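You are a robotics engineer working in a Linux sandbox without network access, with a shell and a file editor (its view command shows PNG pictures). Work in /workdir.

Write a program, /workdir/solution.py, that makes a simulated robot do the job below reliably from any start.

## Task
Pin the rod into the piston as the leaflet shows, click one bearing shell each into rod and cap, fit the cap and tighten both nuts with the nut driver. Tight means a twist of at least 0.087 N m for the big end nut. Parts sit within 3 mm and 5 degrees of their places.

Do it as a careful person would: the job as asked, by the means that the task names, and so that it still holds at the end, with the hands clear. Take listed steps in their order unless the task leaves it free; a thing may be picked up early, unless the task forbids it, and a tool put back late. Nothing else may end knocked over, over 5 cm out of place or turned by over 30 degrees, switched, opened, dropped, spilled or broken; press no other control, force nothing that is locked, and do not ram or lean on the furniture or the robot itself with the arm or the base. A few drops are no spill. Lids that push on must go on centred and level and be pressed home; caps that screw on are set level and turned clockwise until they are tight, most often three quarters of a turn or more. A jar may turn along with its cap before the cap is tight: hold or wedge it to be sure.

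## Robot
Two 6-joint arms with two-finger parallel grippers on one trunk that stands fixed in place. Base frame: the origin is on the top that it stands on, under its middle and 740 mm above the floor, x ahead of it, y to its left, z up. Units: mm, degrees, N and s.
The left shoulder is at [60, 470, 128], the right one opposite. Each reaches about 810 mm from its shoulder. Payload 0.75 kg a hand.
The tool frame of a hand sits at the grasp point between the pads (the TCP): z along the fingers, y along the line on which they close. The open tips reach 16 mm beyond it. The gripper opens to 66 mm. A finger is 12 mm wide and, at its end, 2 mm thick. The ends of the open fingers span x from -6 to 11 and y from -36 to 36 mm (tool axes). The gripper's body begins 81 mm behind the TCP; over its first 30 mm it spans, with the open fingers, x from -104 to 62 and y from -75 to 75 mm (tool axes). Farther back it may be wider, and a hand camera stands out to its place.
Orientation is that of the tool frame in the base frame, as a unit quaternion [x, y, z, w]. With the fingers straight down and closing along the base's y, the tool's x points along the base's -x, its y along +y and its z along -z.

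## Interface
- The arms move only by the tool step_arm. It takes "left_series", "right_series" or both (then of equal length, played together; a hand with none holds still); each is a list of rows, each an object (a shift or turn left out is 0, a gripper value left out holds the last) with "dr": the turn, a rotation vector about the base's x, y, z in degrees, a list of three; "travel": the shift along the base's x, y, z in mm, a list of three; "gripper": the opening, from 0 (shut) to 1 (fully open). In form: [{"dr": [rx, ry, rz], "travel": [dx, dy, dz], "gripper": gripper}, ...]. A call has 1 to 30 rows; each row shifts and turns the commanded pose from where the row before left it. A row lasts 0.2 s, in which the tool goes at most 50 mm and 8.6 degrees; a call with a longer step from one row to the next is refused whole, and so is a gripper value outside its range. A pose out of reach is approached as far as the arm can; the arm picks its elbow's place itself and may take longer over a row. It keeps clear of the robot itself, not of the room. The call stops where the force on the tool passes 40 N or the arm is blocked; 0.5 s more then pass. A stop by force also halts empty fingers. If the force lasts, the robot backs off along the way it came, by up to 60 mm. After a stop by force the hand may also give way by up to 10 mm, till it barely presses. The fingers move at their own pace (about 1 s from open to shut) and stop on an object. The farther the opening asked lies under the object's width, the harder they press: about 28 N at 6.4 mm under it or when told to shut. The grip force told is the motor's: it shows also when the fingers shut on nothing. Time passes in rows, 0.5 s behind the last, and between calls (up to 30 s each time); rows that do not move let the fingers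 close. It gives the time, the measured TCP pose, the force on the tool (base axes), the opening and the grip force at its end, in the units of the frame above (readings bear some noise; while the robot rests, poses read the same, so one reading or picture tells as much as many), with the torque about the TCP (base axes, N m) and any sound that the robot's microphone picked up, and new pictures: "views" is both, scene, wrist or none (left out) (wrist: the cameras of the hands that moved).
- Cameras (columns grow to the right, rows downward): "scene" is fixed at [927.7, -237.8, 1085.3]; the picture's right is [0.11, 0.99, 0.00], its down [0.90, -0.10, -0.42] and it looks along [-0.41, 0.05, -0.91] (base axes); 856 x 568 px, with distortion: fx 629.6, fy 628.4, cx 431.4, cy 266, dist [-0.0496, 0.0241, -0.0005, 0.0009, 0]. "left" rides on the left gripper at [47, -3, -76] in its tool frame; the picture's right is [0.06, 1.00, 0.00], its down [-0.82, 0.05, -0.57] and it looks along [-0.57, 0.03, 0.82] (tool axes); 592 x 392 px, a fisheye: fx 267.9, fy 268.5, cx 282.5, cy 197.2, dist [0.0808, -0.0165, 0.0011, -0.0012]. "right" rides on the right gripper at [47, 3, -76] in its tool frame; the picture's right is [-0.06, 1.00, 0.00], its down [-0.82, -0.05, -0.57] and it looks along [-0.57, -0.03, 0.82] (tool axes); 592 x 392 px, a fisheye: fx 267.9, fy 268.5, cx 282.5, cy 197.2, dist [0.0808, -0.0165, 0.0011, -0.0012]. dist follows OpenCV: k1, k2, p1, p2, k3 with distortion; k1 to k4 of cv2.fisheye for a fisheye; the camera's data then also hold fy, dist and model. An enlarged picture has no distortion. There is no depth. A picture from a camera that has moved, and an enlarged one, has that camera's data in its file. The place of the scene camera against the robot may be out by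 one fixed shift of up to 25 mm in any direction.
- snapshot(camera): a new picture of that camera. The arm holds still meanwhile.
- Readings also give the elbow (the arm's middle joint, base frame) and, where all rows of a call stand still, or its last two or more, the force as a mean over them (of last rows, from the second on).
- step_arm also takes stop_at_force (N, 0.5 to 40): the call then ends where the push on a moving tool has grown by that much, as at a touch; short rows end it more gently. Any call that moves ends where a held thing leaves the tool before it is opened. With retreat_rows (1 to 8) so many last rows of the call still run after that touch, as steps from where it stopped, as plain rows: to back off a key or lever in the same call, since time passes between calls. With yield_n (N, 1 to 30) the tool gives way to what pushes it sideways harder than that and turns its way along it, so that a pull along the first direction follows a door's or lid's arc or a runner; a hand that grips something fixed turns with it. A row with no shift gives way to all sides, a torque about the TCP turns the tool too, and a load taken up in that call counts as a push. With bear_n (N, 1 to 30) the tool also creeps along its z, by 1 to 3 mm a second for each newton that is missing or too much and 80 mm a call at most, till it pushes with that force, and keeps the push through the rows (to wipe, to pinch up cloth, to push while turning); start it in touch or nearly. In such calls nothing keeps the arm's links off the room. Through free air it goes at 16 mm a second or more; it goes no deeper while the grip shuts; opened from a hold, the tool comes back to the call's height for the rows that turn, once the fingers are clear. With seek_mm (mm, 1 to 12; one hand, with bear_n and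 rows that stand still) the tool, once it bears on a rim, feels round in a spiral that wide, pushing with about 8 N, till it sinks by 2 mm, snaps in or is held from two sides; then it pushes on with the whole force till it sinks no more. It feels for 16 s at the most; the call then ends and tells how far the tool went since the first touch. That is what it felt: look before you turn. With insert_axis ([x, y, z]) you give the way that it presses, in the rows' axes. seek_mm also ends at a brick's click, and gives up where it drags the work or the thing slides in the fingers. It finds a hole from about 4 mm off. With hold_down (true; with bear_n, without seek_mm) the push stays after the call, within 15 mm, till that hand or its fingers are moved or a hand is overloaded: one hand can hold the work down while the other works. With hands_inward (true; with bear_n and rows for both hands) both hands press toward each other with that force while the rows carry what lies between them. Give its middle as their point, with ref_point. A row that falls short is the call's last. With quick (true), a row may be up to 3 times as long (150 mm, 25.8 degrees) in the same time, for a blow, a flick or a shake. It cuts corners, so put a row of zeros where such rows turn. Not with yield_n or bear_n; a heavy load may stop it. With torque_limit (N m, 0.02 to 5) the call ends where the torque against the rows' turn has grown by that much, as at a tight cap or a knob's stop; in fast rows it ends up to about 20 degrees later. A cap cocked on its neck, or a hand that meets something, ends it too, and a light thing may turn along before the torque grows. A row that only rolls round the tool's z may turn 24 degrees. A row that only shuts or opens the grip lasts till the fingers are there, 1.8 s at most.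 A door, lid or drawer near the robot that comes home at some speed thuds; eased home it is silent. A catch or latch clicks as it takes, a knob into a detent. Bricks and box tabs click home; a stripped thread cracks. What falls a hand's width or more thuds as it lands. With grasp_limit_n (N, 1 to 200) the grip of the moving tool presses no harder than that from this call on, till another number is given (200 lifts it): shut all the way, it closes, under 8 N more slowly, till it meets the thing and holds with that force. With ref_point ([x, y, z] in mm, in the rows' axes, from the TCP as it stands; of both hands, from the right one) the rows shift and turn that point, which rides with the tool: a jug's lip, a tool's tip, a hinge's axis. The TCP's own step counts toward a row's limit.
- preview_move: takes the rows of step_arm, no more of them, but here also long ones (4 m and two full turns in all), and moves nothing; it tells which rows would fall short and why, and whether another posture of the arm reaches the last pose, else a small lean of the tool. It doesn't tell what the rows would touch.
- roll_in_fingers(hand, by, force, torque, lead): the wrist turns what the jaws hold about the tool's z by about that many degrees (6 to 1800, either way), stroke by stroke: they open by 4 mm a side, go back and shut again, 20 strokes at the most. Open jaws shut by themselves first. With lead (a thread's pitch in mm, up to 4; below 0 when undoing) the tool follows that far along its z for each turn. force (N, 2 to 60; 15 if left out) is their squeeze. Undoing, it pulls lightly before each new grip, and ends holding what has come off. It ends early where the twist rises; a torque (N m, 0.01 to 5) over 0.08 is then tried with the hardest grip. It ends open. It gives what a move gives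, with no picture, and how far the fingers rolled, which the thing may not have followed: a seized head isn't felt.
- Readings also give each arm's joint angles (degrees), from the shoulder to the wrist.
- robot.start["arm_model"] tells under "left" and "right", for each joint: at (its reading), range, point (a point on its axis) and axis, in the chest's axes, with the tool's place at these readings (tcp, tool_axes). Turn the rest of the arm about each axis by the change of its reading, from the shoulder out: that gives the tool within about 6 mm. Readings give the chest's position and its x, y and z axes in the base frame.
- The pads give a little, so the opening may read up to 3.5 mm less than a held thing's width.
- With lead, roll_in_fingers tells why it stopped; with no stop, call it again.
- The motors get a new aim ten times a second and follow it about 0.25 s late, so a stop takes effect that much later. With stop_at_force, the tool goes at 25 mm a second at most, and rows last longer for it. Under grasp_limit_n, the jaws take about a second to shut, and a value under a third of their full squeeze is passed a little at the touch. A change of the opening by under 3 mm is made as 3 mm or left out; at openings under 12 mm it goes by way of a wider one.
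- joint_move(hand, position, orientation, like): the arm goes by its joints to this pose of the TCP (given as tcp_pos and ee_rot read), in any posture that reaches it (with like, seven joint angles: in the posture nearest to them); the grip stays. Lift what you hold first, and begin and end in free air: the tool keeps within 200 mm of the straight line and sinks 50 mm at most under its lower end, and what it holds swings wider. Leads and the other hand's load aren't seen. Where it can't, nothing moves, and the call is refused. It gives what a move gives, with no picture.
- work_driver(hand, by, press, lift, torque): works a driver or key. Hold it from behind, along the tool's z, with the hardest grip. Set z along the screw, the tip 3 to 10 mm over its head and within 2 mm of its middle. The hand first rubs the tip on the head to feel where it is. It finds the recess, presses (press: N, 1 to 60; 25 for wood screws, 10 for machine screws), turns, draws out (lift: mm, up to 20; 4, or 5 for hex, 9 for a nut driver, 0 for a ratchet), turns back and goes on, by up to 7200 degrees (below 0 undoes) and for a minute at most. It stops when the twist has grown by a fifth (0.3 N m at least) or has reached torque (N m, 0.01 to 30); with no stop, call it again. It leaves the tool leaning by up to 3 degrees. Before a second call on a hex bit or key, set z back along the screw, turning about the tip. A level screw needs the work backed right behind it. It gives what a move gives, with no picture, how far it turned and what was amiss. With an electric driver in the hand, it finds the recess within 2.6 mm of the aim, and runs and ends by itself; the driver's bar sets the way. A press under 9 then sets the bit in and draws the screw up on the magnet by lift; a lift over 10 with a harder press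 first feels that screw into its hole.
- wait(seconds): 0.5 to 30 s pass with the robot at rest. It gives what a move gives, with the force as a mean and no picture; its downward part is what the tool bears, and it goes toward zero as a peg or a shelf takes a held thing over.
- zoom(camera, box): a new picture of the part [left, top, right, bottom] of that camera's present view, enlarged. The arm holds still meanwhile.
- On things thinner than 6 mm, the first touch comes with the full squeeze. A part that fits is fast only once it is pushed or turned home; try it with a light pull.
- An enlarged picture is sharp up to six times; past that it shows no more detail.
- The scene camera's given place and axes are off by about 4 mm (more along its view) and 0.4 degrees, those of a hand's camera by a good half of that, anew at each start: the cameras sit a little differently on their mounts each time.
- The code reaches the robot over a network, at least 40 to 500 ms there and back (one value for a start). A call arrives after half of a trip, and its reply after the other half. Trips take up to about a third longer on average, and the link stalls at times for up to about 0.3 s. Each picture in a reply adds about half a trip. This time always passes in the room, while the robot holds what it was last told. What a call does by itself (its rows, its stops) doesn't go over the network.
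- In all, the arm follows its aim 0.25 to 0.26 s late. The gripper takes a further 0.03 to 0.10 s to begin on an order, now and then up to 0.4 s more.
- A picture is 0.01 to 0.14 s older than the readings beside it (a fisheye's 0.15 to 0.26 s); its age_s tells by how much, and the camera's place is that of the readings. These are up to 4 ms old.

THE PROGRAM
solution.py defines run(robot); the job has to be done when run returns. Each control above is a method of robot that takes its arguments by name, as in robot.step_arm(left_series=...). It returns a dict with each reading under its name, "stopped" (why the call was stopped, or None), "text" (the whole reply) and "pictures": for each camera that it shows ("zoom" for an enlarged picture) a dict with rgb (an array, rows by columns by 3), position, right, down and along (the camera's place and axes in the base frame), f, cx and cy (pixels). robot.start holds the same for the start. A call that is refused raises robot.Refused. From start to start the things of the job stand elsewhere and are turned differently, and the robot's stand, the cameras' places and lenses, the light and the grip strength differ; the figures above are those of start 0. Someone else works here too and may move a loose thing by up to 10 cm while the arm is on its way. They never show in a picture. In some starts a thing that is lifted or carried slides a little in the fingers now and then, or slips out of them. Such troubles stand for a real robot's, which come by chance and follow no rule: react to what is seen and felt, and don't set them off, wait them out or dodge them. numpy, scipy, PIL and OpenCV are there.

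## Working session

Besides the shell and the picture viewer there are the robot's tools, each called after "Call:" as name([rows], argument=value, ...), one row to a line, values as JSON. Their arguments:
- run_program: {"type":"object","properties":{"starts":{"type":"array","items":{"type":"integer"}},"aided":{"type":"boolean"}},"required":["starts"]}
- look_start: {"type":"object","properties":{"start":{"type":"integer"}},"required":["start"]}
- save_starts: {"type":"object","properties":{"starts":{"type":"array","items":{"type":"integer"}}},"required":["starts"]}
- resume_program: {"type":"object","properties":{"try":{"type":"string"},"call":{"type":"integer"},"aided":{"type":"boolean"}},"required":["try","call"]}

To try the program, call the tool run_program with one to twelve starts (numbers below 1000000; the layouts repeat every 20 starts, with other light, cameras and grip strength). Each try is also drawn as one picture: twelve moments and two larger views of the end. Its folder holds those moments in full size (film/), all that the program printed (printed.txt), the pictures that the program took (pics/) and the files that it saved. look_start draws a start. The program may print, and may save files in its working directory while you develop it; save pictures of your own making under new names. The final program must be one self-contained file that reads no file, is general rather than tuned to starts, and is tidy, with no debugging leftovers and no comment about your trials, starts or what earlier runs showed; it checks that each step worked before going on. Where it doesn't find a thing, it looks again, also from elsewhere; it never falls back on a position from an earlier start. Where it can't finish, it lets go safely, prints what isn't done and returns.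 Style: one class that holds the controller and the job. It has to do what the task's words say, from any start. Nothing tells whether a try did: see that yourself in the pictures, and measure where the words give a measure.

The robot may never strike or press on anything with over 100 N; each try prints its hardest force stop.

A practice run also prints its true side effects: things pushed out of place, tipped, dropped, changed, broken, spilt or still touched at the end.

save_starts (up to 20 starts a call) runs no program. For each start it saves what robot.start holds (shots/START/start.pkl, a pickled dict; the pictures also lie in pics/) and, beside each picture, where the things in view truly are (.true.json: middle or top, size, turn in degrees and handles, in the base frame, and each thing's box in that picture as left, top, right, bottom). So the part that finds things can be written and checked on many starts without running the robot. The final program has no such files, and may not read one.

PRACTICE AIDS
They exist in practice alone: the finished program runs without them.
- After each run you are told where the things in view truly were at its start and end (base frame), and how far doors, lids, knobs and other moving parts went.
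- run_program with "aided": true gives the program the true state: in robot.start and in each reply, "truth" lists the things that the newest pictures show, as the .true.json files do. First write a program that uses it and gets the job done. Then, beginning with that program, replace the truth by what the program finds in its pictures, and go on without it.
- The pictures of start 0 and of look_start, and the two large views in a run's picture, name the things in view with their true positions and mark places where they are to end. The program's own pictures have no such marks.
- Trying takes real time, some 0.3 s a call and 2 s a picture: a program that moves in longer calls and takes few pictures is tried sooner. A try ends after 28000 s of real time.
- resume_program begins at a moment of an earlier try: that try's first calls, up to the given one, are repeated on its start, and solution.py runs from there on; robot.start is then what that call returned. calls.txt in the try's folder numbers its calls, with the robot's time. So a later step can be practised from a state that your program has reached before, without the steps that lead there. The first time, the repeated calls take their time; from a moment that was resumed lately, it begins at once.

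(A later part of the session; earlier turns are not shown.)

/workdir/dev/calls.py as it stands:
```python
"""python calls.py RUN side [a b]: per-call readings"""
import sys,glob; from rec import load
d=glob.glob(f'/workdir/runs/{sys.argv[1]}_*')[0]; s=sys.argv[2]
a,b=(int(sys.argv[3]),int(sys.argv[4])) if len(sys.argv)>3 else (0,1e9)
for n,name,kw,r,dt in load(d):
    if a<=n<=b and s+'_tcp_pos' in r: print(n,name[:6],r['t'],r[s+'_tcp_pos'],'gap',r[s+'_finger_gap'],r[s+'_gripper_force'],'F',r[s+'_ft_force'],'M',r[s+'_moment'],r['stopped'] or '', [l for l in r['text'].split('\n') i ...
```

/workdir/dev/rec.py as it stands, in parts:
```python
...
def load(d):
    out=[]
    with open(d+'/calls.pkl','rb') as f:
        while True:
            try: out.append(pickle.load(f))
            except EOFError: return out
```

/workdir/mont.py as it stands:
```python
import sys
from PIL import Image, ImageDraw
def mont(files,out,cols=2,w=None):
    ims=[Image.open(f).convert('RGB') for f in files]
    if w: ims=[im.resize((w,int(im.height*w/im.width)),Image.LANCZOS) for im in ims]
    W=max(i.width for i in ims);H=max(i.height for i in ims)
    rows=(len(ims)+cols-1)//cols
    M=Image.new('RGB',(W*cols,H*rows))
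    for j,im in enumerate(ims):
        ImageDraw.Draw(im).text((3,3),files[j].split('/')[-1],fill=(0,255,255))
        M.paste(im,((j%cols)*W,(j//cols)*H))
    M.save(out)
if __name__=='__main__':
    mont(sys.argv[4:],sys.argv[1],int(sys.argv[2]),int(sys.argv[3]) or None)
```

```bash
cd /workdir; sed -n '/^\[23 /,/^\[41 /p' runs/056_start30/log.txt | cut -c1-200; python dev/calls.py 056_start30 right 22 32; ls runs/056_start30 | head -50; sed -n '/^\[19 /,/^\[30 /p' runs/056_start36/log.txt | cut -c1-200
```

```text
[23 t41] travel right tilt 48 head 29 x [0.58 0.32 0.75] at [-53.   9.  94.] 0.2s
[24 t41] look right ok piston:0.80/420 board:0.93/139 0.1s
[24 t41]       right [ 0.21 -0.69 -1.63  0.18 -0.03  0.66]
[26 t42] look right FAIL piston:0.18/80 board:0.20/30 0.3s
[28 t42] look scene ok board:0.92/1048 0.0s
[28 t42] follow_board [-0.03  0.46  0.    0.   -0.   -0.01]
[28 t42] look right ok piston:0.86/402 board:0.58/79 0.2s
[28 t42]       piston [ 1.68  0.1  -0.    0.72  0.64 -0.73]
[29 t44] settle right 0.38 in 1
[31 t46] settle right 0.56 in 1
[32 t47] fingers right 0 -> 4.1 force 32.5
[41 t53] look right ok piston:0.85/313 board:0.31/103 0.1s
calls.pkl
calls.txt
ck_s1.pkl
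film
film.png
log.txt
look_0005_left.jpg
look_0007_left.jpg
look_0009_left.jpg
look_0011_left.jpg
look_0014_right.jpg
look_0016_right.jpg
look_0018_right.jpg
look_0020_right.jpg
look_0024_right.jpg
look_0026_right.jpg
look_0028_right.jpg
look_0028_scene.jpg
look_0041_right.jpg
look_0044_right.jpg
look_0051_right.jpg
look_0053_right.jpg
look_0055_right.jpg
look_0055_scene.jpg
look_0063_right.jpg
look_0065_right.jpg
look_0073_right.jpg
look_0073_scene.jpg
look_0075_scene.jpg
look_0076_right.jpg
look_0076_right_re.jpg
look_0076_scene.jpg
look_0093_right.jpg
look_0093_scene.jpg
look_0095_right.jpg
look_0095_scene.jpg
look_0100_scene.jpg
look_0102_scene.jpg
look_0105_right.jpg
look_0107_right.jpg
look_0109_right.jpg
look_0109_scene.jpg
look_0124_right.jpg
look_0126_right.jpg
look_0134_right.jpg
look_0134_scene.jpg
look_0147_right.jpg
look_0147_scene.jpg
look_0149_right.jpg
look_0149_scene.jpg
[19 t30] travel right tilt 16 head 1 x [-0.96 -0.01 -0.27] at [-109.  -62.  210.] 0.0s
[20 t30] look right FAIL cap:0.33/29 shell 1:0.00/0 piston:0.62/131 shell 2:0.28/5 driver:0.41/18 rod:0.23/42 pin:0.40/14 board:0.48/346 0.5s
[20 t30]       right [ 0.34  0.3  -0.23  0.12  0.07 -0.6 ]
[21 t33] travel right tilt 12 head -27 x [-0.93  0.32 -0.2 ] at [-292. -200.  339.] 0.0s
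[21 t33] checkpoint s1
[21 t33] === STEP 1 turning the piston's open side to the robot
[21 t33] choose piston rsr 11.8 4.2 4.2 tilt 50 head -29 x [ 0.56 -0.31  0.77] at [-27. -22.  69.] 0.1s
[23 t41] travel right tilt 50 head -29 x [ 0.56 -0.31  0.77] at [-54.  -8.  93.] 0.2s
[24 t41] look right ok board:0.74/107 piston:0.75/393 1.0s
[24 t41]       right [ 2.33  1.56  1.87 -0.85  0.37  0.17]
[26 t43] look right FAIL board:0.57/87 piston:0.14/64 0.4s
[28 t43] look scene ok board:0.94/1384 0.1s
[28 t43] follow_board [ 1.09 -1.13  0.    0.   -0.   -0.05]
[28 t43] look right ok board:0.47/69 piston:0.77/325 0.1s
[28 t43]       piston [ 0.48 -1.55 -1.88  0.55 -0.39 -0.18]
[28 t43]       right [-0.1  -0.31 -0.68  0.14  0.05  0.15]
[29 t45] settle right 0.61 in 1
[39 t52] settle right 1.39 in 9
[40 t54] fingers right 0 -> 4.0 force 32.8
[49 t60] look right ok board:0.39/109 piston:0.71/283 0.9s
[49 t60]       piston [-2.43  0.91  2.09 -0.56  0.11  1.98]
[49 t60]       right [ 0.36 -0.9  -0.29 -0.24  0.23 -0.06]
[49 t60] TROUBLE Unfinished('there is no place to stand the piston') stand_and_retake:1728 < fetch:1790 < turn_piston:1868 < logged:68
[53 t63] look scene ok board:0.94/1423 0.1s
[53 t63] follow_board [-0.06 -0.01  0.    0.   -0.   -0.  ]
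[54 t63] choose piston rsr 9.9 4.2 4.2 tilt 50 head -29 x [ 0.55 -0.32  0.77] at [-82. -24. 123.] 0.0s
[56 t76] travel right tilt 50 head 41 x [0.51 0.4  0.76] at [-92.   5.  91.] 0.2s
[57 t76] look right ok board:0.58/118 piston:0.71/284 0.5s
[57 t76]       right [ 0.35 -1.11  0.91  0.11  0.04 -0.57]
[58 t78] advance piston to [-104.89   37.74    7.  ] short -0.4 off [-0.26  0.22 -0.37  0.17  0.04  0.23]
[59 t78] advance piston to [-104.89   37.74   -1.  ] short 1.2 off [-0.17 -0.44  1.21  0.12 -0.11 -0.13]
[61 t80] fingers right 13 -> 13.2 force 0.1
[62 t81] TROUBLE Unfinished('there is no free way for the right arm') travel:1545 < travel:58 < grasp:1611 < stand_and_retake:1732 < fetch:1790
[65 t88] travel right tilt 12 head -28 x [-0.92  0.32 -0.2 ] at [-295. -195.  341.] 0.0s
[67 t88] look scene ok board:0.94/1424 0.1s
[67 t88] follow_board [ 0.01  0.02  0.    0.   -0.   -0.  ]
[68 t88] choose piston rsr 10.1 4.2 4.2 tilt 44 head 42 x [0.54 0.48 0.69] at [-92.   5.  71.] 0.1s
[69 t94] travel right tilt 44 head 42 x [0.54 0.47 0.69] at [-113.  -14.   99.] 0.0s
[70 t94] look right ok board:0.62/96 piston:0.77/447 0.1s
[70 t94]       piston [ 0.37  0.25 -0.01 -0.14 -0.07 -1.06]
[70 t94]       right [ 0.07 -0.02 -0.07  0.25 -0.09 -0.72]
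[72 t95] look right FAIL board:0.22/39 piston:0.16/80 0.4s
[74 t95] look scene ok board:0.94/1419 0.1s
[74 t95] follow_board [-0. -0.  0. -0. -0. -0.]
[74 t95] look right ok board:0.27/46 piston:0.78/405 0.2s
[74 t95]       piston [ 3.09 -1.52 -1.11 -0.47 -0.22  0.32]
[75 t97] settle right 0.71 in 1
[77 t99] settle right 0.38 in 1
[78 t100] fingers right 0 -> 4.0 force 33.2
[82 t102] look right ok board:0.38/79 piston:0.77/307 0.1s
[82 t102]       piston [-2.58  1.65  1.35  0.03  0.13 -0.3 ]
[83 t104] travel right tilt 44 head 42 x [0.53 0.48 0.7 ] at [-89.   7.  94.] 0.0s
[84 t104] look right ok board:0.61/120 piston:0.78/308 0.0s
[85 t105] advance piston to [-104.89   37.74    7.  ] short 0.4 off [-0.58  0.17  0.43 -0.1   0.15  0.17]
[86 t106] advance piston to [-104.89   37.74   -1.  ] short 1.8 off [ 0.68 -0.64  1.82 -0.19 -0.02  0.06]
[88 t108] fingers right 13 -> 13.2 force 0.1
[89 t109] TROUBLE Unfinished('there is no free way for the right arm') travel:1545 < travel:58 < grasp:1611 < stand_and_retake:1732 < fetch:1790
[92 t116] travel right tilt 11 head -27 x [-0.93  0.32 -0.2 ] at [-296. -196.  341.] 0.1s
[94 t116] look scene ok board:0.94/1425 0.0s
[94 t116] follow_board [-0.   -0.02  0.   -0.   -0.    0.01]
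[95 t116] choose piston rsr 10.1 4.2 4.2 tilt 44 head 42 x [0.54 0.48 0.69] at [-91.   5.  71.] 0.0s
[96 t122] travel right tilt 44 head 42 x [0.54 0.48 0.69] at [-112.  -14.   99.] 0.0s
[97 t122] look right ok board:0.62/99 piston:0.73/423 0.7s
[97 t122]       piston [ 0.89 -0.48 -0.2  -0.21 -0.12 -0.81]
[99 t124] look right FAIL board:0.26/46 piston:0.17/84 0.3s
[101 t124] look scene ok board:0.94/1418 0.0s
[101 t124] follow_board [ 0. -0.  0. -0.  0. -0.]
[101 t124] look right ok board:0.46/75 piston:0.80/403 0.1s
[101 t124]       piston [ 1.16 -1.49 -0.73 -0.49  0.06  0.59]
[102 t126] settle right 0.23 in 1
[108 t130] settle right 0.32 in 5
[109 t131] fingers right 0 -> 4.0 force 33.1
[113 t134] look right ok board:0.27/55 piston:0.78/309 0.1s
[113 t134]       piston [-2.5   1.17  0.98 -0.26  0.18  0.57]
[114 t136] travel right tilt 44 head 41 x [0.54 0.47 0.7 ] at [-90.   6.  96.] 0.0s
[115 t136] look right ok board:0.49/100 piston:0.80/312 0.0s
[116 t136] advance piston to [-104.89   37.74    7.  ] short 0.8 off [ 0.44 -0.11  0.76 -0.2  -0.16  0.17]
[117 t137] advance piston to [-104.89   37.74   -1.  ] short 1.4 off [ 0.48  0.08  1.43 -0.17 -0.25  0.01]
[119 t139] fingers right 13 -> 13.2 force 0.2
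[120 t140] TROUBLE Unfinished('there is no free way for the right arm') travel:1545 < travel:58 < grasp:1611 < stand_and_retake:1732 < fetch:1790
[120 t140] === STEP 2 setting the rod into the piston
[120 t140] === STEP 3 putting the pin in
[120 t140] === STEP 4 pushing the pin home
[120 t140] === STEP 5 clicking a shell into the rod
[120 t140] === STEP 6 clicking a shell into the cap
[120 t140] === STEP 7 fitting the cap
[120 t140] === STEP 8 starting the nut 1
[120 t140] === STEP 9 starting the nut 2
[120 t140] === STEP 10 tightening the nut 1
[120 t140] === STEP 11 tightening the nut 2
[120 t140] === STEP 12 putting the driver back
[121 t145] travel right tilt 12 head -27 x [-0.93  0.32 -0.2 ] at [-295. -197.  342.] 0.0sTraceback (most recent call last):
  File "/workdir/dev/calls.py", line 3, in <module>
    d=glob.glob(f'/workdir/runs/{sys.argv[1]}_*')[0]; s=sys.argv[2]
      ~~~~~~~~~~~~~~~~~~~~~~~~~~~~~~~~~~~~~~~~~~~^^^
IndexError: list index out of range
```

```bash
cd /workdir; cat dev/calls.py dev/rec.py; sed -n '/^\[776 /,/^\[792 /p' runs/056_start20/log.txt | cut -c1-200
```

```text
"""python calls.py RUN side [a b]: per-call readings"""
import sys,glob; from rec import load
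d=glob.glob(f'/workdir/runs/{sys.argv[1]}_*')[0]; s=sys.argv[2]
a,b=(int(sys.argv[3]),int(sys.argv[4])) if len(sys.argv)>3 else (0,1e9)
for n,name,kw,r,dt in load(d):
    if a<=n<=b and s+'_tcp_pos' in r: print(n,name[:6],r['t'],r[s+'_tcp_pos'],'gap',r[s+'_finger_gap'],r[s+'_gripper_force'],'F',r[s+'_ft_force'],'M',r[s+'_moment'],r['stopped'] or '', [l for l in r['text'].split('\n') if 'sound' in l or 'hear' in l])
import pickle, time
class Rec:
    """dev only: records calls and replies"""
    def __init__(s, robot):
        s.r=robot; s.start=robot.start; s.Refused=robot.Refused; s.f=open('calls.pkl','wb'); s.n=0
        s.put('start',{},robot.start,0)
    def put(s,name,kw,r,dt):
        q=dict(r); q['pictures']={c:{k:v for k,v in p.items() if k!='rgb'} for c,p in r.get('pictures',{}).items()}
        pickle.dump((s.n,name,kw,q,dt),s.f); s.f.flush(); s.n+=1
    def __getattr__(s,name):
        def f(**kw):
            t=time.time()
            r=getattr(s.r,name)(**kw); s.put(name,kw,r,time.time()-t); return r
        return f
def load(d):
    out=[]
    with open(d+'/calls.pkl','rb') as f:
        while True:
            try: out.append(pickle.load(f))
            except EOFError: return out
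[776 t1197] checkpoint s12
[776 t1197] === STEP 12 putting the driver back
[776 t1197] choose driver ldl 3.3 30.5 30.5 tilt 55 head -48 x [-0.38  0.44 -0.82] at [ -2. -30. 249.] 0.8s
[777 t1201] travel left tilt 54 head -48 x [-0.38  0.44 -0.81] at [-25.  -7. 270.] 0.1s
[778 t1201] look left ok board:0.91/167 driver:0.80/171 0.1s
[780 t1203] look left ok board:0.91/152 driver:0.82/172 0.0s
[785 t1208] settle left 0.49 in 5
[786 t1210] fingers left 0 -> 27.3 force 14.5
[789 t1212] look left ok board:0.94/157 driver:0.85/148 0.1s
[790 t1215] SOUND heard: thud, thud 'thud, thud'
[790 t1215] STOP stopped in row 8 (left hand): the held thing left the tool; the commanded pose is now the measured one
[790 t1215] TROUBLE Unfinished('the driver slipped out of the fingers') miss_thing:1055 < take_in:1050 < take_in:18 < play:1365 < follow:1403
[793 t1219] fingers left 44 -> 44.2 force 0.1
[796 t1225] travel left tilt 10 head -43 x [-0.85  0.51 -0.17] at [-251.  324.  336.] 0.0s
[798 t1225] look scene ok board:0.95/1296 0.0s
[798 t1225] follow_board [-0.05 -0.67  0.   -0.    0.    0.02]
[800 t1225] look scene FAIL board:0.88/131 driver:0.20/46 0.5s
[800 t1225]       driver [-0.93 -0.64 -0.36  0.28 -0.55  0.01]
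[802 t1225] look scene ok board:0.95/1295 0.1s
[802 t1225] follow_board [ 0. -0.  0. -0.  0.  0.]
[802 t1225] look scene FAIL board:0.88/131 driver:0.16/36 0.7s
[802 t1225]       driver [-0.12 -0.07 -1.91 -0.16  1.01 -0.04]
[802 t1225] TROUBLE Unfinished('the driver is not to be found') locate:1804 < fetch:1780 < fetch_driver:2119 < stow_driver:2195 < logged:68
[806 t1231] look scene ok board:0.95/1298 0.1s
[806 t1231] follow_board [ 0. -0.  0. -0.  0. -0.]
[808 t1231] look scene FAIL board:0.88/131 driver:0.21/48 0.7s
[808 t1231]       driver [ 3.99  2.25 -0.3   0.26  0.   -0.15]
[810 t1231] look scene ok board:0.95/1295 0.1s
[810 t1231] follow_board [-0. -0. -0. -0.  0.  0.]
[810 t1231] look scene FAIL board:0.88/131 driver:0.23/53 0.8s
[810 t1231]       driver [ 4.4   1.43 -2.   -0.08  0.19 -0.24]
[810 t1231] TROUBLE Unfinished('the driver is not to be found') locate:1804 < fetch:1780 < fetch_driver:2119 < stow_driver:2195 < logged:68
[814 t1238] look scene ok board:0.95/1300 0.1s
[814 t1238] follow_board [ 0. -0. -0. -0.  0.  0.]
[816 t1238] look scene FAIL board:0.88/131 driver:0.20/46 0.8s
[816 t1238]       driver [ 4.1   2.16 -2.1   0.02 -0.24 -0.05]
[818 t1238] look scene ok board:0.95/1297 0.1s
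[818 t1238] follow_board [-0.  0. -0. -0.  0.  0.]
[818 t1238] look scene FAIL board:0.88/131 driver:0.22/49 0.8s
[818 t1238]       driver [ 4.28  1.57 -4.48 -0.57  0.54 -0.01]
[818 t1238] TROUBLE Unfinished('the driver is not to be found') locate:1804 < fetch:1780 < fetch_driver:2119 < stow_driver:2195 < logged:68
```

```bash
cd /workdir; sed -i "s#glob.glob(f'/workdir/runs/{sys.argv\[1\]}_\*')#glob.glob(f'/workdir/runs/{sys.argv[1]}*')#" dev/calls.py; python dev/calls.py 056_start30 right 22 32;python dev/calls.py 056_start25 left 58 66; python dev/calls.py 056_start20 left 785 793;  python dev/calls.py 056_start20 left 630 641; cd runs/056_start30; python ../../mont.py /workdir/pics/m.png 2 900 look_0024_right.jpg look_0026_right.jpg look_0028_right.jpg look_0093_right.jpg look_0093_scene.jpg look_0073_right.jpg
```

```text
22 step_a 37.5 [452.6, -154.1, 293.2] gap 13.2 0.2 F [-7.0, -6.3, -4.1] M [-0.06, 0.13, 0.01]  []
23 step_a 41.3 [509.6, -71.6, 88.1] gap 13.2 0.0 F [1.1, 1.3, 3.6] M [-0.13, 0.07, -0.14]  []
25 joint_ 42.4 [525.4, -65.0, 71.7] gap 13.2 0.1 F [-6.0, -7.6, 1.8] M [-0.15, 0.1, -0.12]  []
29 joint_ 44.2 [532.2, -61.7, 70.7] gap 13.2 0.2 F [-7.1, -7.5, 1.9] M [0.07, -0.09, 0.09]  []
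30 joint_ 45.0 [535.3, -60.3, 67.1] gap 13.2 0.0 F [-7.0, -7.8, 1.5] M [-0.19, 0.08, -0.1]  []
31 joint_ 45.8 [539.2, -58.2, 63.9] gap 13.2 0.0 F [-6.2, -6.9, 1.6] M [-0.17, 0.1, -0.13]  []
32 step_a 46.8 [538.5, -56.6, 64.3] gap 4.1 32.5 F [-7.9, -6.7, 1.3] M [-0.08, 0.04, 0.01]  []
58 step_a 82.7 [395.1, 282.4, 66.7] gap 3.9 32.7 F [2.4, 0.9, 4.9] M [0.06, 0.04, -0.12]  []
59 joint_ 83.5 [395.1, 282.3, 71.2] gap 3.9 33.0 F [1.1, -0.8, -9.1] M [0.1, -0.1, 0.15]  []
60 joint_ 84.3 [394.9, 282.3, 81.1] gap 3.9 32.7 F [-0.2, -1.1, -8.7] M [0.06, -0.18, 0.18]  []
61 joint_ 85.1 [395.1, 282.4, 92.4] gap 3.9 32.7 F [0.3, 0.3, -8.5] M [0.03, -0.15, 0.16]  []
63 step_a 88.6 [414.3, 268.1, 107.4] gap 0.0 25.6 F [0.6, -0.2, 0.3] M [0.07, -0.18, 0.02] stopped in row 8 (left hand): the held thing left the tool; the commanded pose is now the measured one []
64 joint_ 89.3 [414.4, 268.1, 107.4] gap 0.0 25.8 F [2.0, 0.2, -0.4] M [-0.01, 0.24, -0.13]  []
65 joint_ 90.1 [414.4, 268.1, 107.4] gap 0.0 25.6 F [1.6, -0.2, 0.1] M [-0.05, 0.24, -0.09]  []
66 step_a 91.1 [414.5, 268.1, 107.5] gap 12.9 0.0 F [1.2, 0.1, -0.5] M [-0.07, 0.18, -0.09]  []
785 joint_ 1208.0 [549.0, -6.4, 250.1] gap 43.8 0.1 F [-11.2, 10.7, -5.6] M [-0.27, -0.15, 0.01]  []
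786 step_a 1210.0 [549.3, -7.6, 250.6] gap 27.3 14.5 F [-5.4, 5.3, 0.1] M [-0.22, -0.16, -0.02]  []
787 joint_ 1211.0 [549.9, -7.3, 256.1] gap 27.3 15.0 F [-11.8, 10.9, -5.0] M [-0.09, -0.22, -0.01]  []
788 joint_ 1212.0 [550.1, -7.5, 267.7] gap 27.3 14.6 F [-10.8, 10.4, -5.3] M [-0.26, -0.13, 0.01]  []
790 step_a 1215.4 [590.0, 102.8, 249.7] gap 6.6 0.0 F [-0.1, -0.4, 0.9] M [0.15, 0.1, -0.03] stopped in row 8 (left hand): the held thing left the tool; the commanded pose is now the measured one ['heard: thud, thud']
791 joint_ 1216.4 [589.6, 102.3, 249.9] gap 0.0 1.9 F [1.2, -1.1, -0.4] M [0.0, 0.12, -0.02]  []
792 joint_ 1217.3 [589.6, 102.3, 250.1] gap 0.0 1.7 F [1.3, -0.4, -0.2] M [0.0, 0.14, -0.02]  []
793 step_a 1218.9 [589.6, 102.1, 250.7] gap 44.2 0.1 F [0.8, -1.4, -0.7] M [-0.02, 0.09, -0.03]  []
632 step_a 926.2 [546.1, 57.1, 255.1] gap 28.2 5.9 F [8.9, -10.7, -0.1] M [0.13, -0.08, 0.09]  []
633 step_a 928.0 [546.8, 52.4, 260.5] gap 44.0 0.1 F [-8.0, 11.0, -2.7] M [-0.11, 0.09, -0.05]  []
636 step_a 933.9 [546.1, 57.2, 255.2] gap 28.4 5.0 F [1.5, -0.9, 0.1] M [-0.2, -0.04, -0.08] stopped in row 4 (left hand): the held thing left the tool; the commanded pose is now the measured one []
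637 step_a 935.6 [544.6, 53.3, 273.6] gap 44.0 0.1 F [-8.4, 12.5, -3.9] M [-0.11, 0.04, -0.13]  []
640 joint_ 939.6 [545.3, 54.2, 275.7] gap 44.0 0.0 F [5.6, -9.9, 3.6] M [0.14, -0.01, 0.28]  []
641 step_a 940.5 [545.3, 54.1, 275.6] gap 44.0 0.1 F [6.5, -9.4, 3.4] M [0.11, 0.02, 0.27]  []
```

View /workdir/pics/m.png

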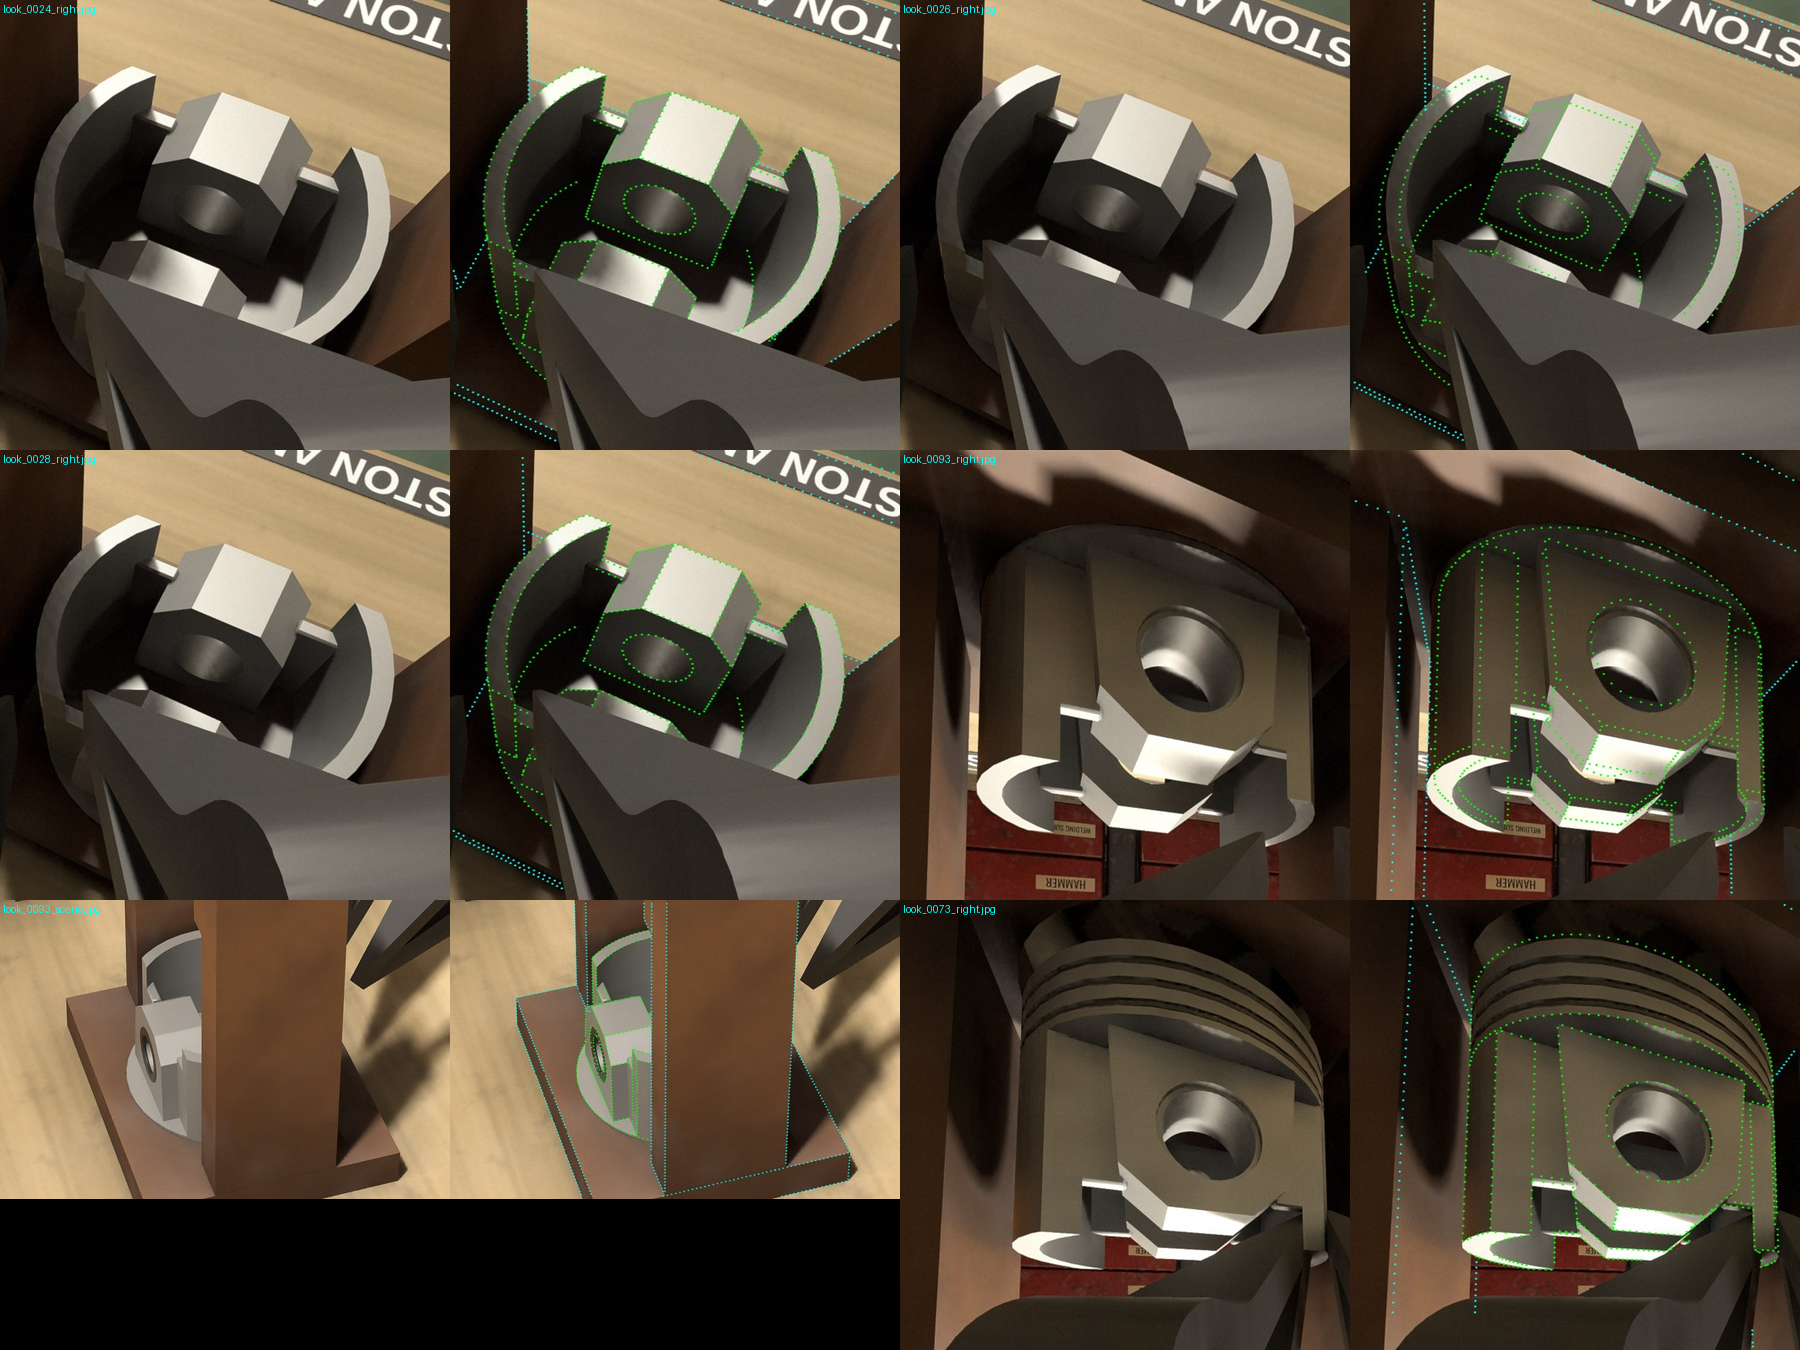

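```bash
cd /workdir/dev; python - <<'E'
from rec import load
import numpy as np
for run,a,b in (('056_start30',22,33),('056_start20',786,791),('056_start25',60,64)):
    L=load('/workdir/runs/'+run)
    for n,name,kw,r,dt in L[a:b]:
        print(n,name,r.get('t'),{c:p.get('age_s') for c,p in r['pictures'].items()}, list(r)[:4] if name=='zoom' else '')
        if r.get('stopped'):
            print(r['text'][:900]); s=[v for k,v in kw.items() if 'series' in k][0]; print(len(s)); print(np.cumsum([x.get('travel',[0,0,0]) for x in s],0).round(0).tolist()); print([x.get('dr') for x in s][:10])
# creep after joint_move
for run in ('056_start30','056_start20','056_start36','056_start25'):
    L=load('/workdir/runs/'+run); last=None; d=[]
    for n,name,kw,r,dt in L:
        if 'left_tcp_pos' not in r: continue
        if name=='wait' and last and last[1]=='joint_move': d.append(np.subtract(r[last[2]['hand']+'_tcp_pos'],last[3][last[2]['hand']+'_tcp_pos']).round(1).tolist())
        last=(n,name,kw,r)
    print(run,d[:10])
E
cat ../runs/056_start30/calls.txt | sed -n 22,34p | cut -c1-200; ls ../runs/056_start20/film
```

```text
22 step_arm 37.5 {} 
23 step_arm 41.3 {} 
24 zoom None {'zoom': 0.244} ['stopped', 'text', '2.92 times; it has an f, cx and cy of its own', 'pictures']
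25 joint_move 42.4 {} 
26 zoom None {'zoom': 0.221} ['stopped', 'text', '2.46 times; it has an f, cx and cy of its own', 'pictures']
27 snapshot None {'scene': 0.027} 
28 zoom None {'zoom': 0.024} ['stopped', 'text', '1.58 times; it has an f, cx and cy of its own', 'pictures']
29 joint_move 44.2 {} 
30 joint_move 45.0 {} 
31 joint_move 45.8 {} 
32 step_arm 46.8 {} 
786 step_arm 1210.0 {} 
787 joint_move 1211.0 {} 
788 joint_move 1212.0 {} 
789 zoom None {'zoom': 0.169} ['stopped', 'text', '1.47 times; it has an f, cx and cy of its own', 'pictures']
790 step_arm 1215.4 {} 
t: 1215.4
left_tcp_pos: [590.0, 102.8, 249.7]
left_ee_rot: [0.419, 0.798, -0.167, 0.399]
left_ft_force: [-0.1, -0.4, 0.9]
left_moment: [0.15, 0.1, -0.03]
left_finger_gap: 6.6
left_gripper_force: 0.0
left_joint angles: [29.9, 28.8, 0.0, 58.7, 22.5, 45.4, -34.5]
left_elbow: [231.2, 372.1, 362.0]
right_tcp_pos: [301.3, -357.3, 336.6]
right_ee_rot: [-0.217, 0.972, 0.018, 0.085]
right_ft_force: [0.3, 0.0, 0.1]
right_moment: [0.0, -0.01, -0.02]
right_finger_gap: 29.7
right_gripper_force: 0.0
right_joint angles: [25.1, -20.6, 0.0, 90.4, -0.1, 100.2, -0.1]
right_elbow: [15.1, -490.8, 430.0]
left joints allow a turn about the tool's z of: [140.0, -210.0]
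chest position: [0.1, -0.0, 128.0]
chest axes: [[1.0, 0.0, 0.0], [0.0, 1.0, 0.0], [0.0, 0.0, 1.0]]
heard: thud, thud
stopped in row 8 (left hand): the held thing left the tool; the commanded pose is now the measured one
18
[[0.0, 10.0, 20.0], [3.0, 16.0, 26.0], [7.0, 26.0, 26.0], [14.0, 41.0, 27.0], [21.0, 61.0, 28.0], [29.0, 86.0, 25.0], [36.0, 101.0, -1.0], [42.0, 115.0, -27.0], [47.0, 149.0, -60.0], [48.0, 183.0, -89.0], [45.0, 216.0, -113.0], [40.0, 244.0, -132.0], [35.0, 267.0, -145.0], [30.0, 285.0, -154.0], [26.0, 298.0, -160.0], [23.0, 306.0, -163.0], [21.0, 312.0, -165.0], [20.0, 316.0, -166.0]]
[[-1.04, -1.55, -0.25], [-0.08, -0.78, -0.43], [0.76, -0.42, -0.67], [0.95, -0.73, -0.95], [1.15, -1.07, -1.26], [1.74, -0.8, -1.64], [2.34, 2.0, -1.24], [2.34, 2.0, -1.24], [2.72, 2.72, -3.1], [1.35, 2.54, -3.43]]
60 joint_move 84.3 {} 
61 joint_move 85.1 {} 
62 zoom None {'zoom': 0.169} ['stopped', 'text', '2.18 times; it has an f, cx and cy of its own', 'pictures']
63 step_arm 88.6 {} 
t: 88.6
left_tcp_pos: [414.3, 268.1, 107.4]
left_ee_rot: [-0.244, 0.919, -0.246, -0.187]
left_ft_force: [0.6, -0.2, 0.3]
left_moment: [0.07, -0.18, 0.02]
left_finger_gap: 0.0
left_gripper_force: 25.6
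left_joint angles: [13.1, 16.0, 0.0, 99.9, 37.1, 74.5, 29.3]
left_elbow: [195.9, 438.1, 400.0]
right_tcp_pos: [302.9, -356.4, 339.8]
right_ee_rot: [-0.215, 0.972, 0.022, 0.091]
right_ft_force: [-0.1, 0.8, 0.5]
right_moment: [-0.02, 0.02, -0.03]
right_finger_gap: 66.0
right_gripper_force: 0.1
right_joint angles: [24.9, -20.5, 0.0, 89.8, 0.2, 100.1, 0.0]
right_elbow: [15.0, -490.9, 430.1]
left joints allow a turn about the tool's z of: [200.0, -140.0]
chest position: [-0.2, -0.1, 128.2]
chest axes: [[1.0, 0.0, 0.0], [0.0, 1.0, 0.0], [0.0, 0.0, 1.0]]
stopped in row 8 (left hand): the held thing left the tool; the commanded pose is now the measured one
27
[[2.0, -1.0, -0.0], [4.0, -2.0, 1.0], [6.0, -4.0, 2.0], [9.0, -6.0, 4.0], [12.0, -9.0, 7.0], [15.0, -11.0, 10.0], [18.0, -13.0, 12.0], [20.0, -16.0, 15.0], [23.0, -19.0, 19.0], [23.0, -33.0, 29.0], [23.0, -50.0, 43.0], [22.0, -69.0, 61.0], [21.0, -80.0, 73.0], [19.0, -91.0, 84.0], [16.0, -103.0, 98.0], [12.0, -115.0, 112.0], [6.0, -128.0, 129.0], [0.0, -141.0, 146.0], [-9.0, -154.0, 165.0], [-18.0, -166.0, 184.0], [-30.0, -177.0, 205.0], [-42.0, -189.0, 226.0], [-39.0, -195.0, 221.0], [-37.0, -202.0, 215.0], [-34.0, -208.0, 209.0], [-30.0, -213.0, 203.0], [-26.0, -218.0, 196.0]]
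[[0.28, -3.21, -1.9], [0.21, -3.11, -2.39], [0.27, -3.79, -2.98], [0.35, -4.75, -3.84], [0.48, -5.92, -4.96], [0.34, -3.63, -3.17], [0.34, -3.63, -3.17], [0.52, -3.84, -3.32], [0.52, -3.84, -3.32], [1.3, -5.34, -3.06]]
056_start30 []
056_start20 []
056_start36 []
056_start25 []
22 37.5 s step_arm
23 41.3 s step_arm
24 41.3 s zoom
25 42.4 s joint_move
26 42.5 s zoom
27 42.9 s snapshot
28 43.1 s zoom
29 44.2 s joint_move
30 45.0 s joint_move
31 45.8 s joint_move
32 46.8 s step_arm
33 47.6 s joint_move
34 48.4 s joint_move
00_0s.png
01_47s.png
02_117s.png
03_190s.png
04_292s.png
05_544s.png
06_644s.png
07_883s.png
08_1093s.png
09_1226s.png
10_1239s.png
11_1242s.png
```

View /workdir/runs/056_start25/film.png

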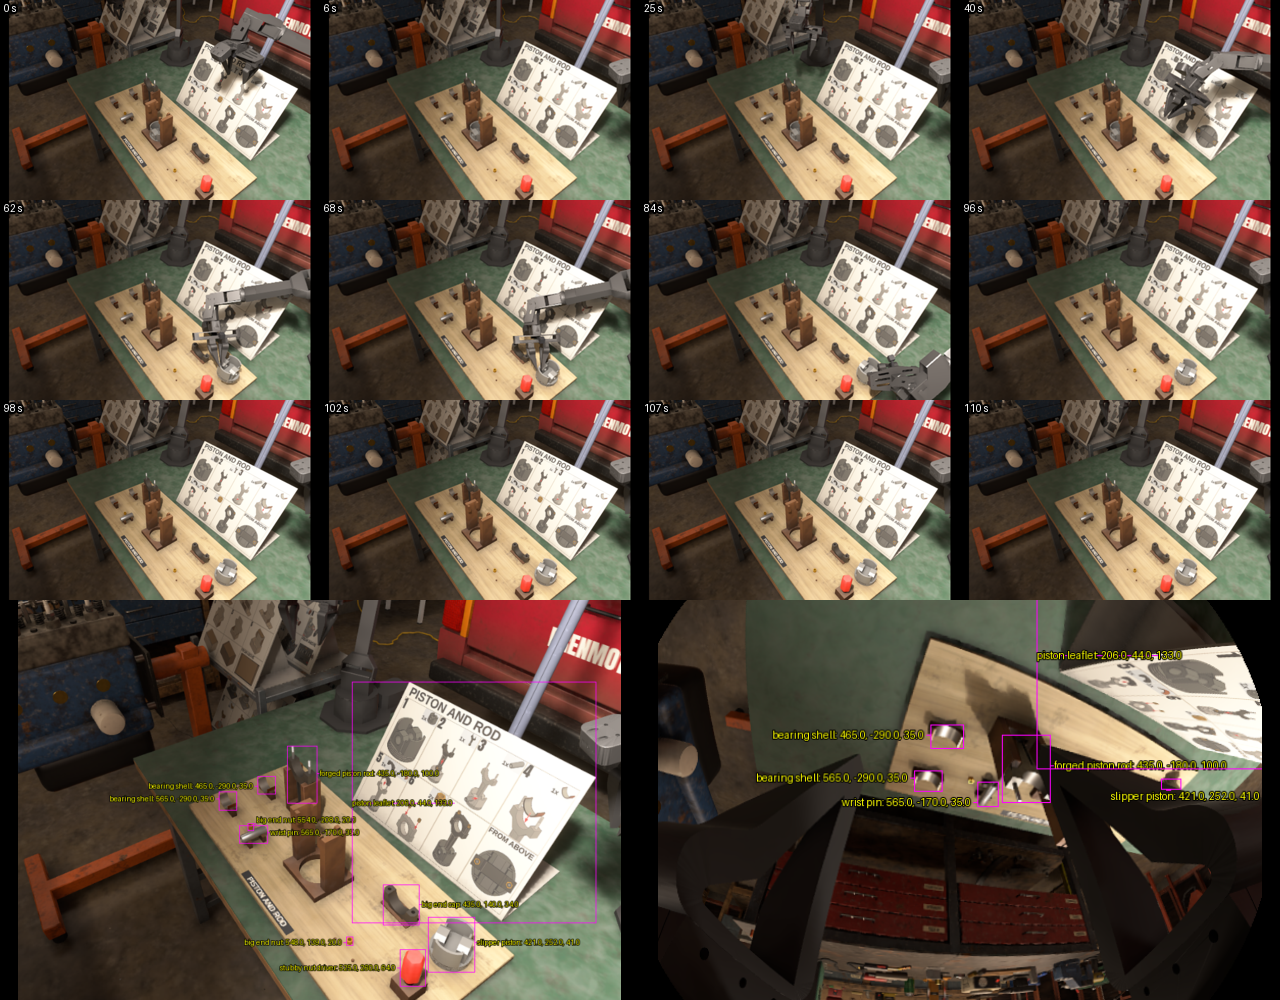

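```bash
cd /workdir/runs; python ../mont.py /workdir/pics/m.png 2 900 056_start20/look_0780_left.jpg 056_start20/look_0789_left.jpg 056_start25/look_0054_left.jpg 056_start25/look_0062_left.jpg 056_start20/film/09_1226s.png 056_start20/film/08_1093s.png; sed -n '/^\[51 /,/^\[63 /p' 056_start25/log.txt | cut -c1-160
```

```text
[51 t78] travel left tilt 50 head -118 x [-0.3  -0.57  0.77] at [-95. 330.  95.] 0.4s
[52 t78] look left ok board:0.77/79 piston:0.81/444 0.1s
[52 t78]       piston [ 0.05  0.34  0.26  0.06 -0.03  0.63]
[52 t78]       left [ 0.09 -0.38  0.61  0.08  0.21  0.36]
[54 t79] look left ok board:0.61/60 piston:0.77/364 0.4s
[54 t79]       left [ 0.35  0.71 -0.41  0.06 -0.03 -0.1 ]
[55 t80] settle left 0.33 in 1
[57 t82] settle left 0.23 in 1
[58 t83] fingers left 0 -> 3.9 force 32.7
[62 t85] look left ok board:0.82/80 piston:0.82/297 0.2s
[62 t85]       piston [ 1.93 -1.02  0.32  0.34  0.48  3.7 ]
[63 t89] STOP stopped in row 8 (left hand): the held thing left the tool; the commanded pose is now the measured one
```

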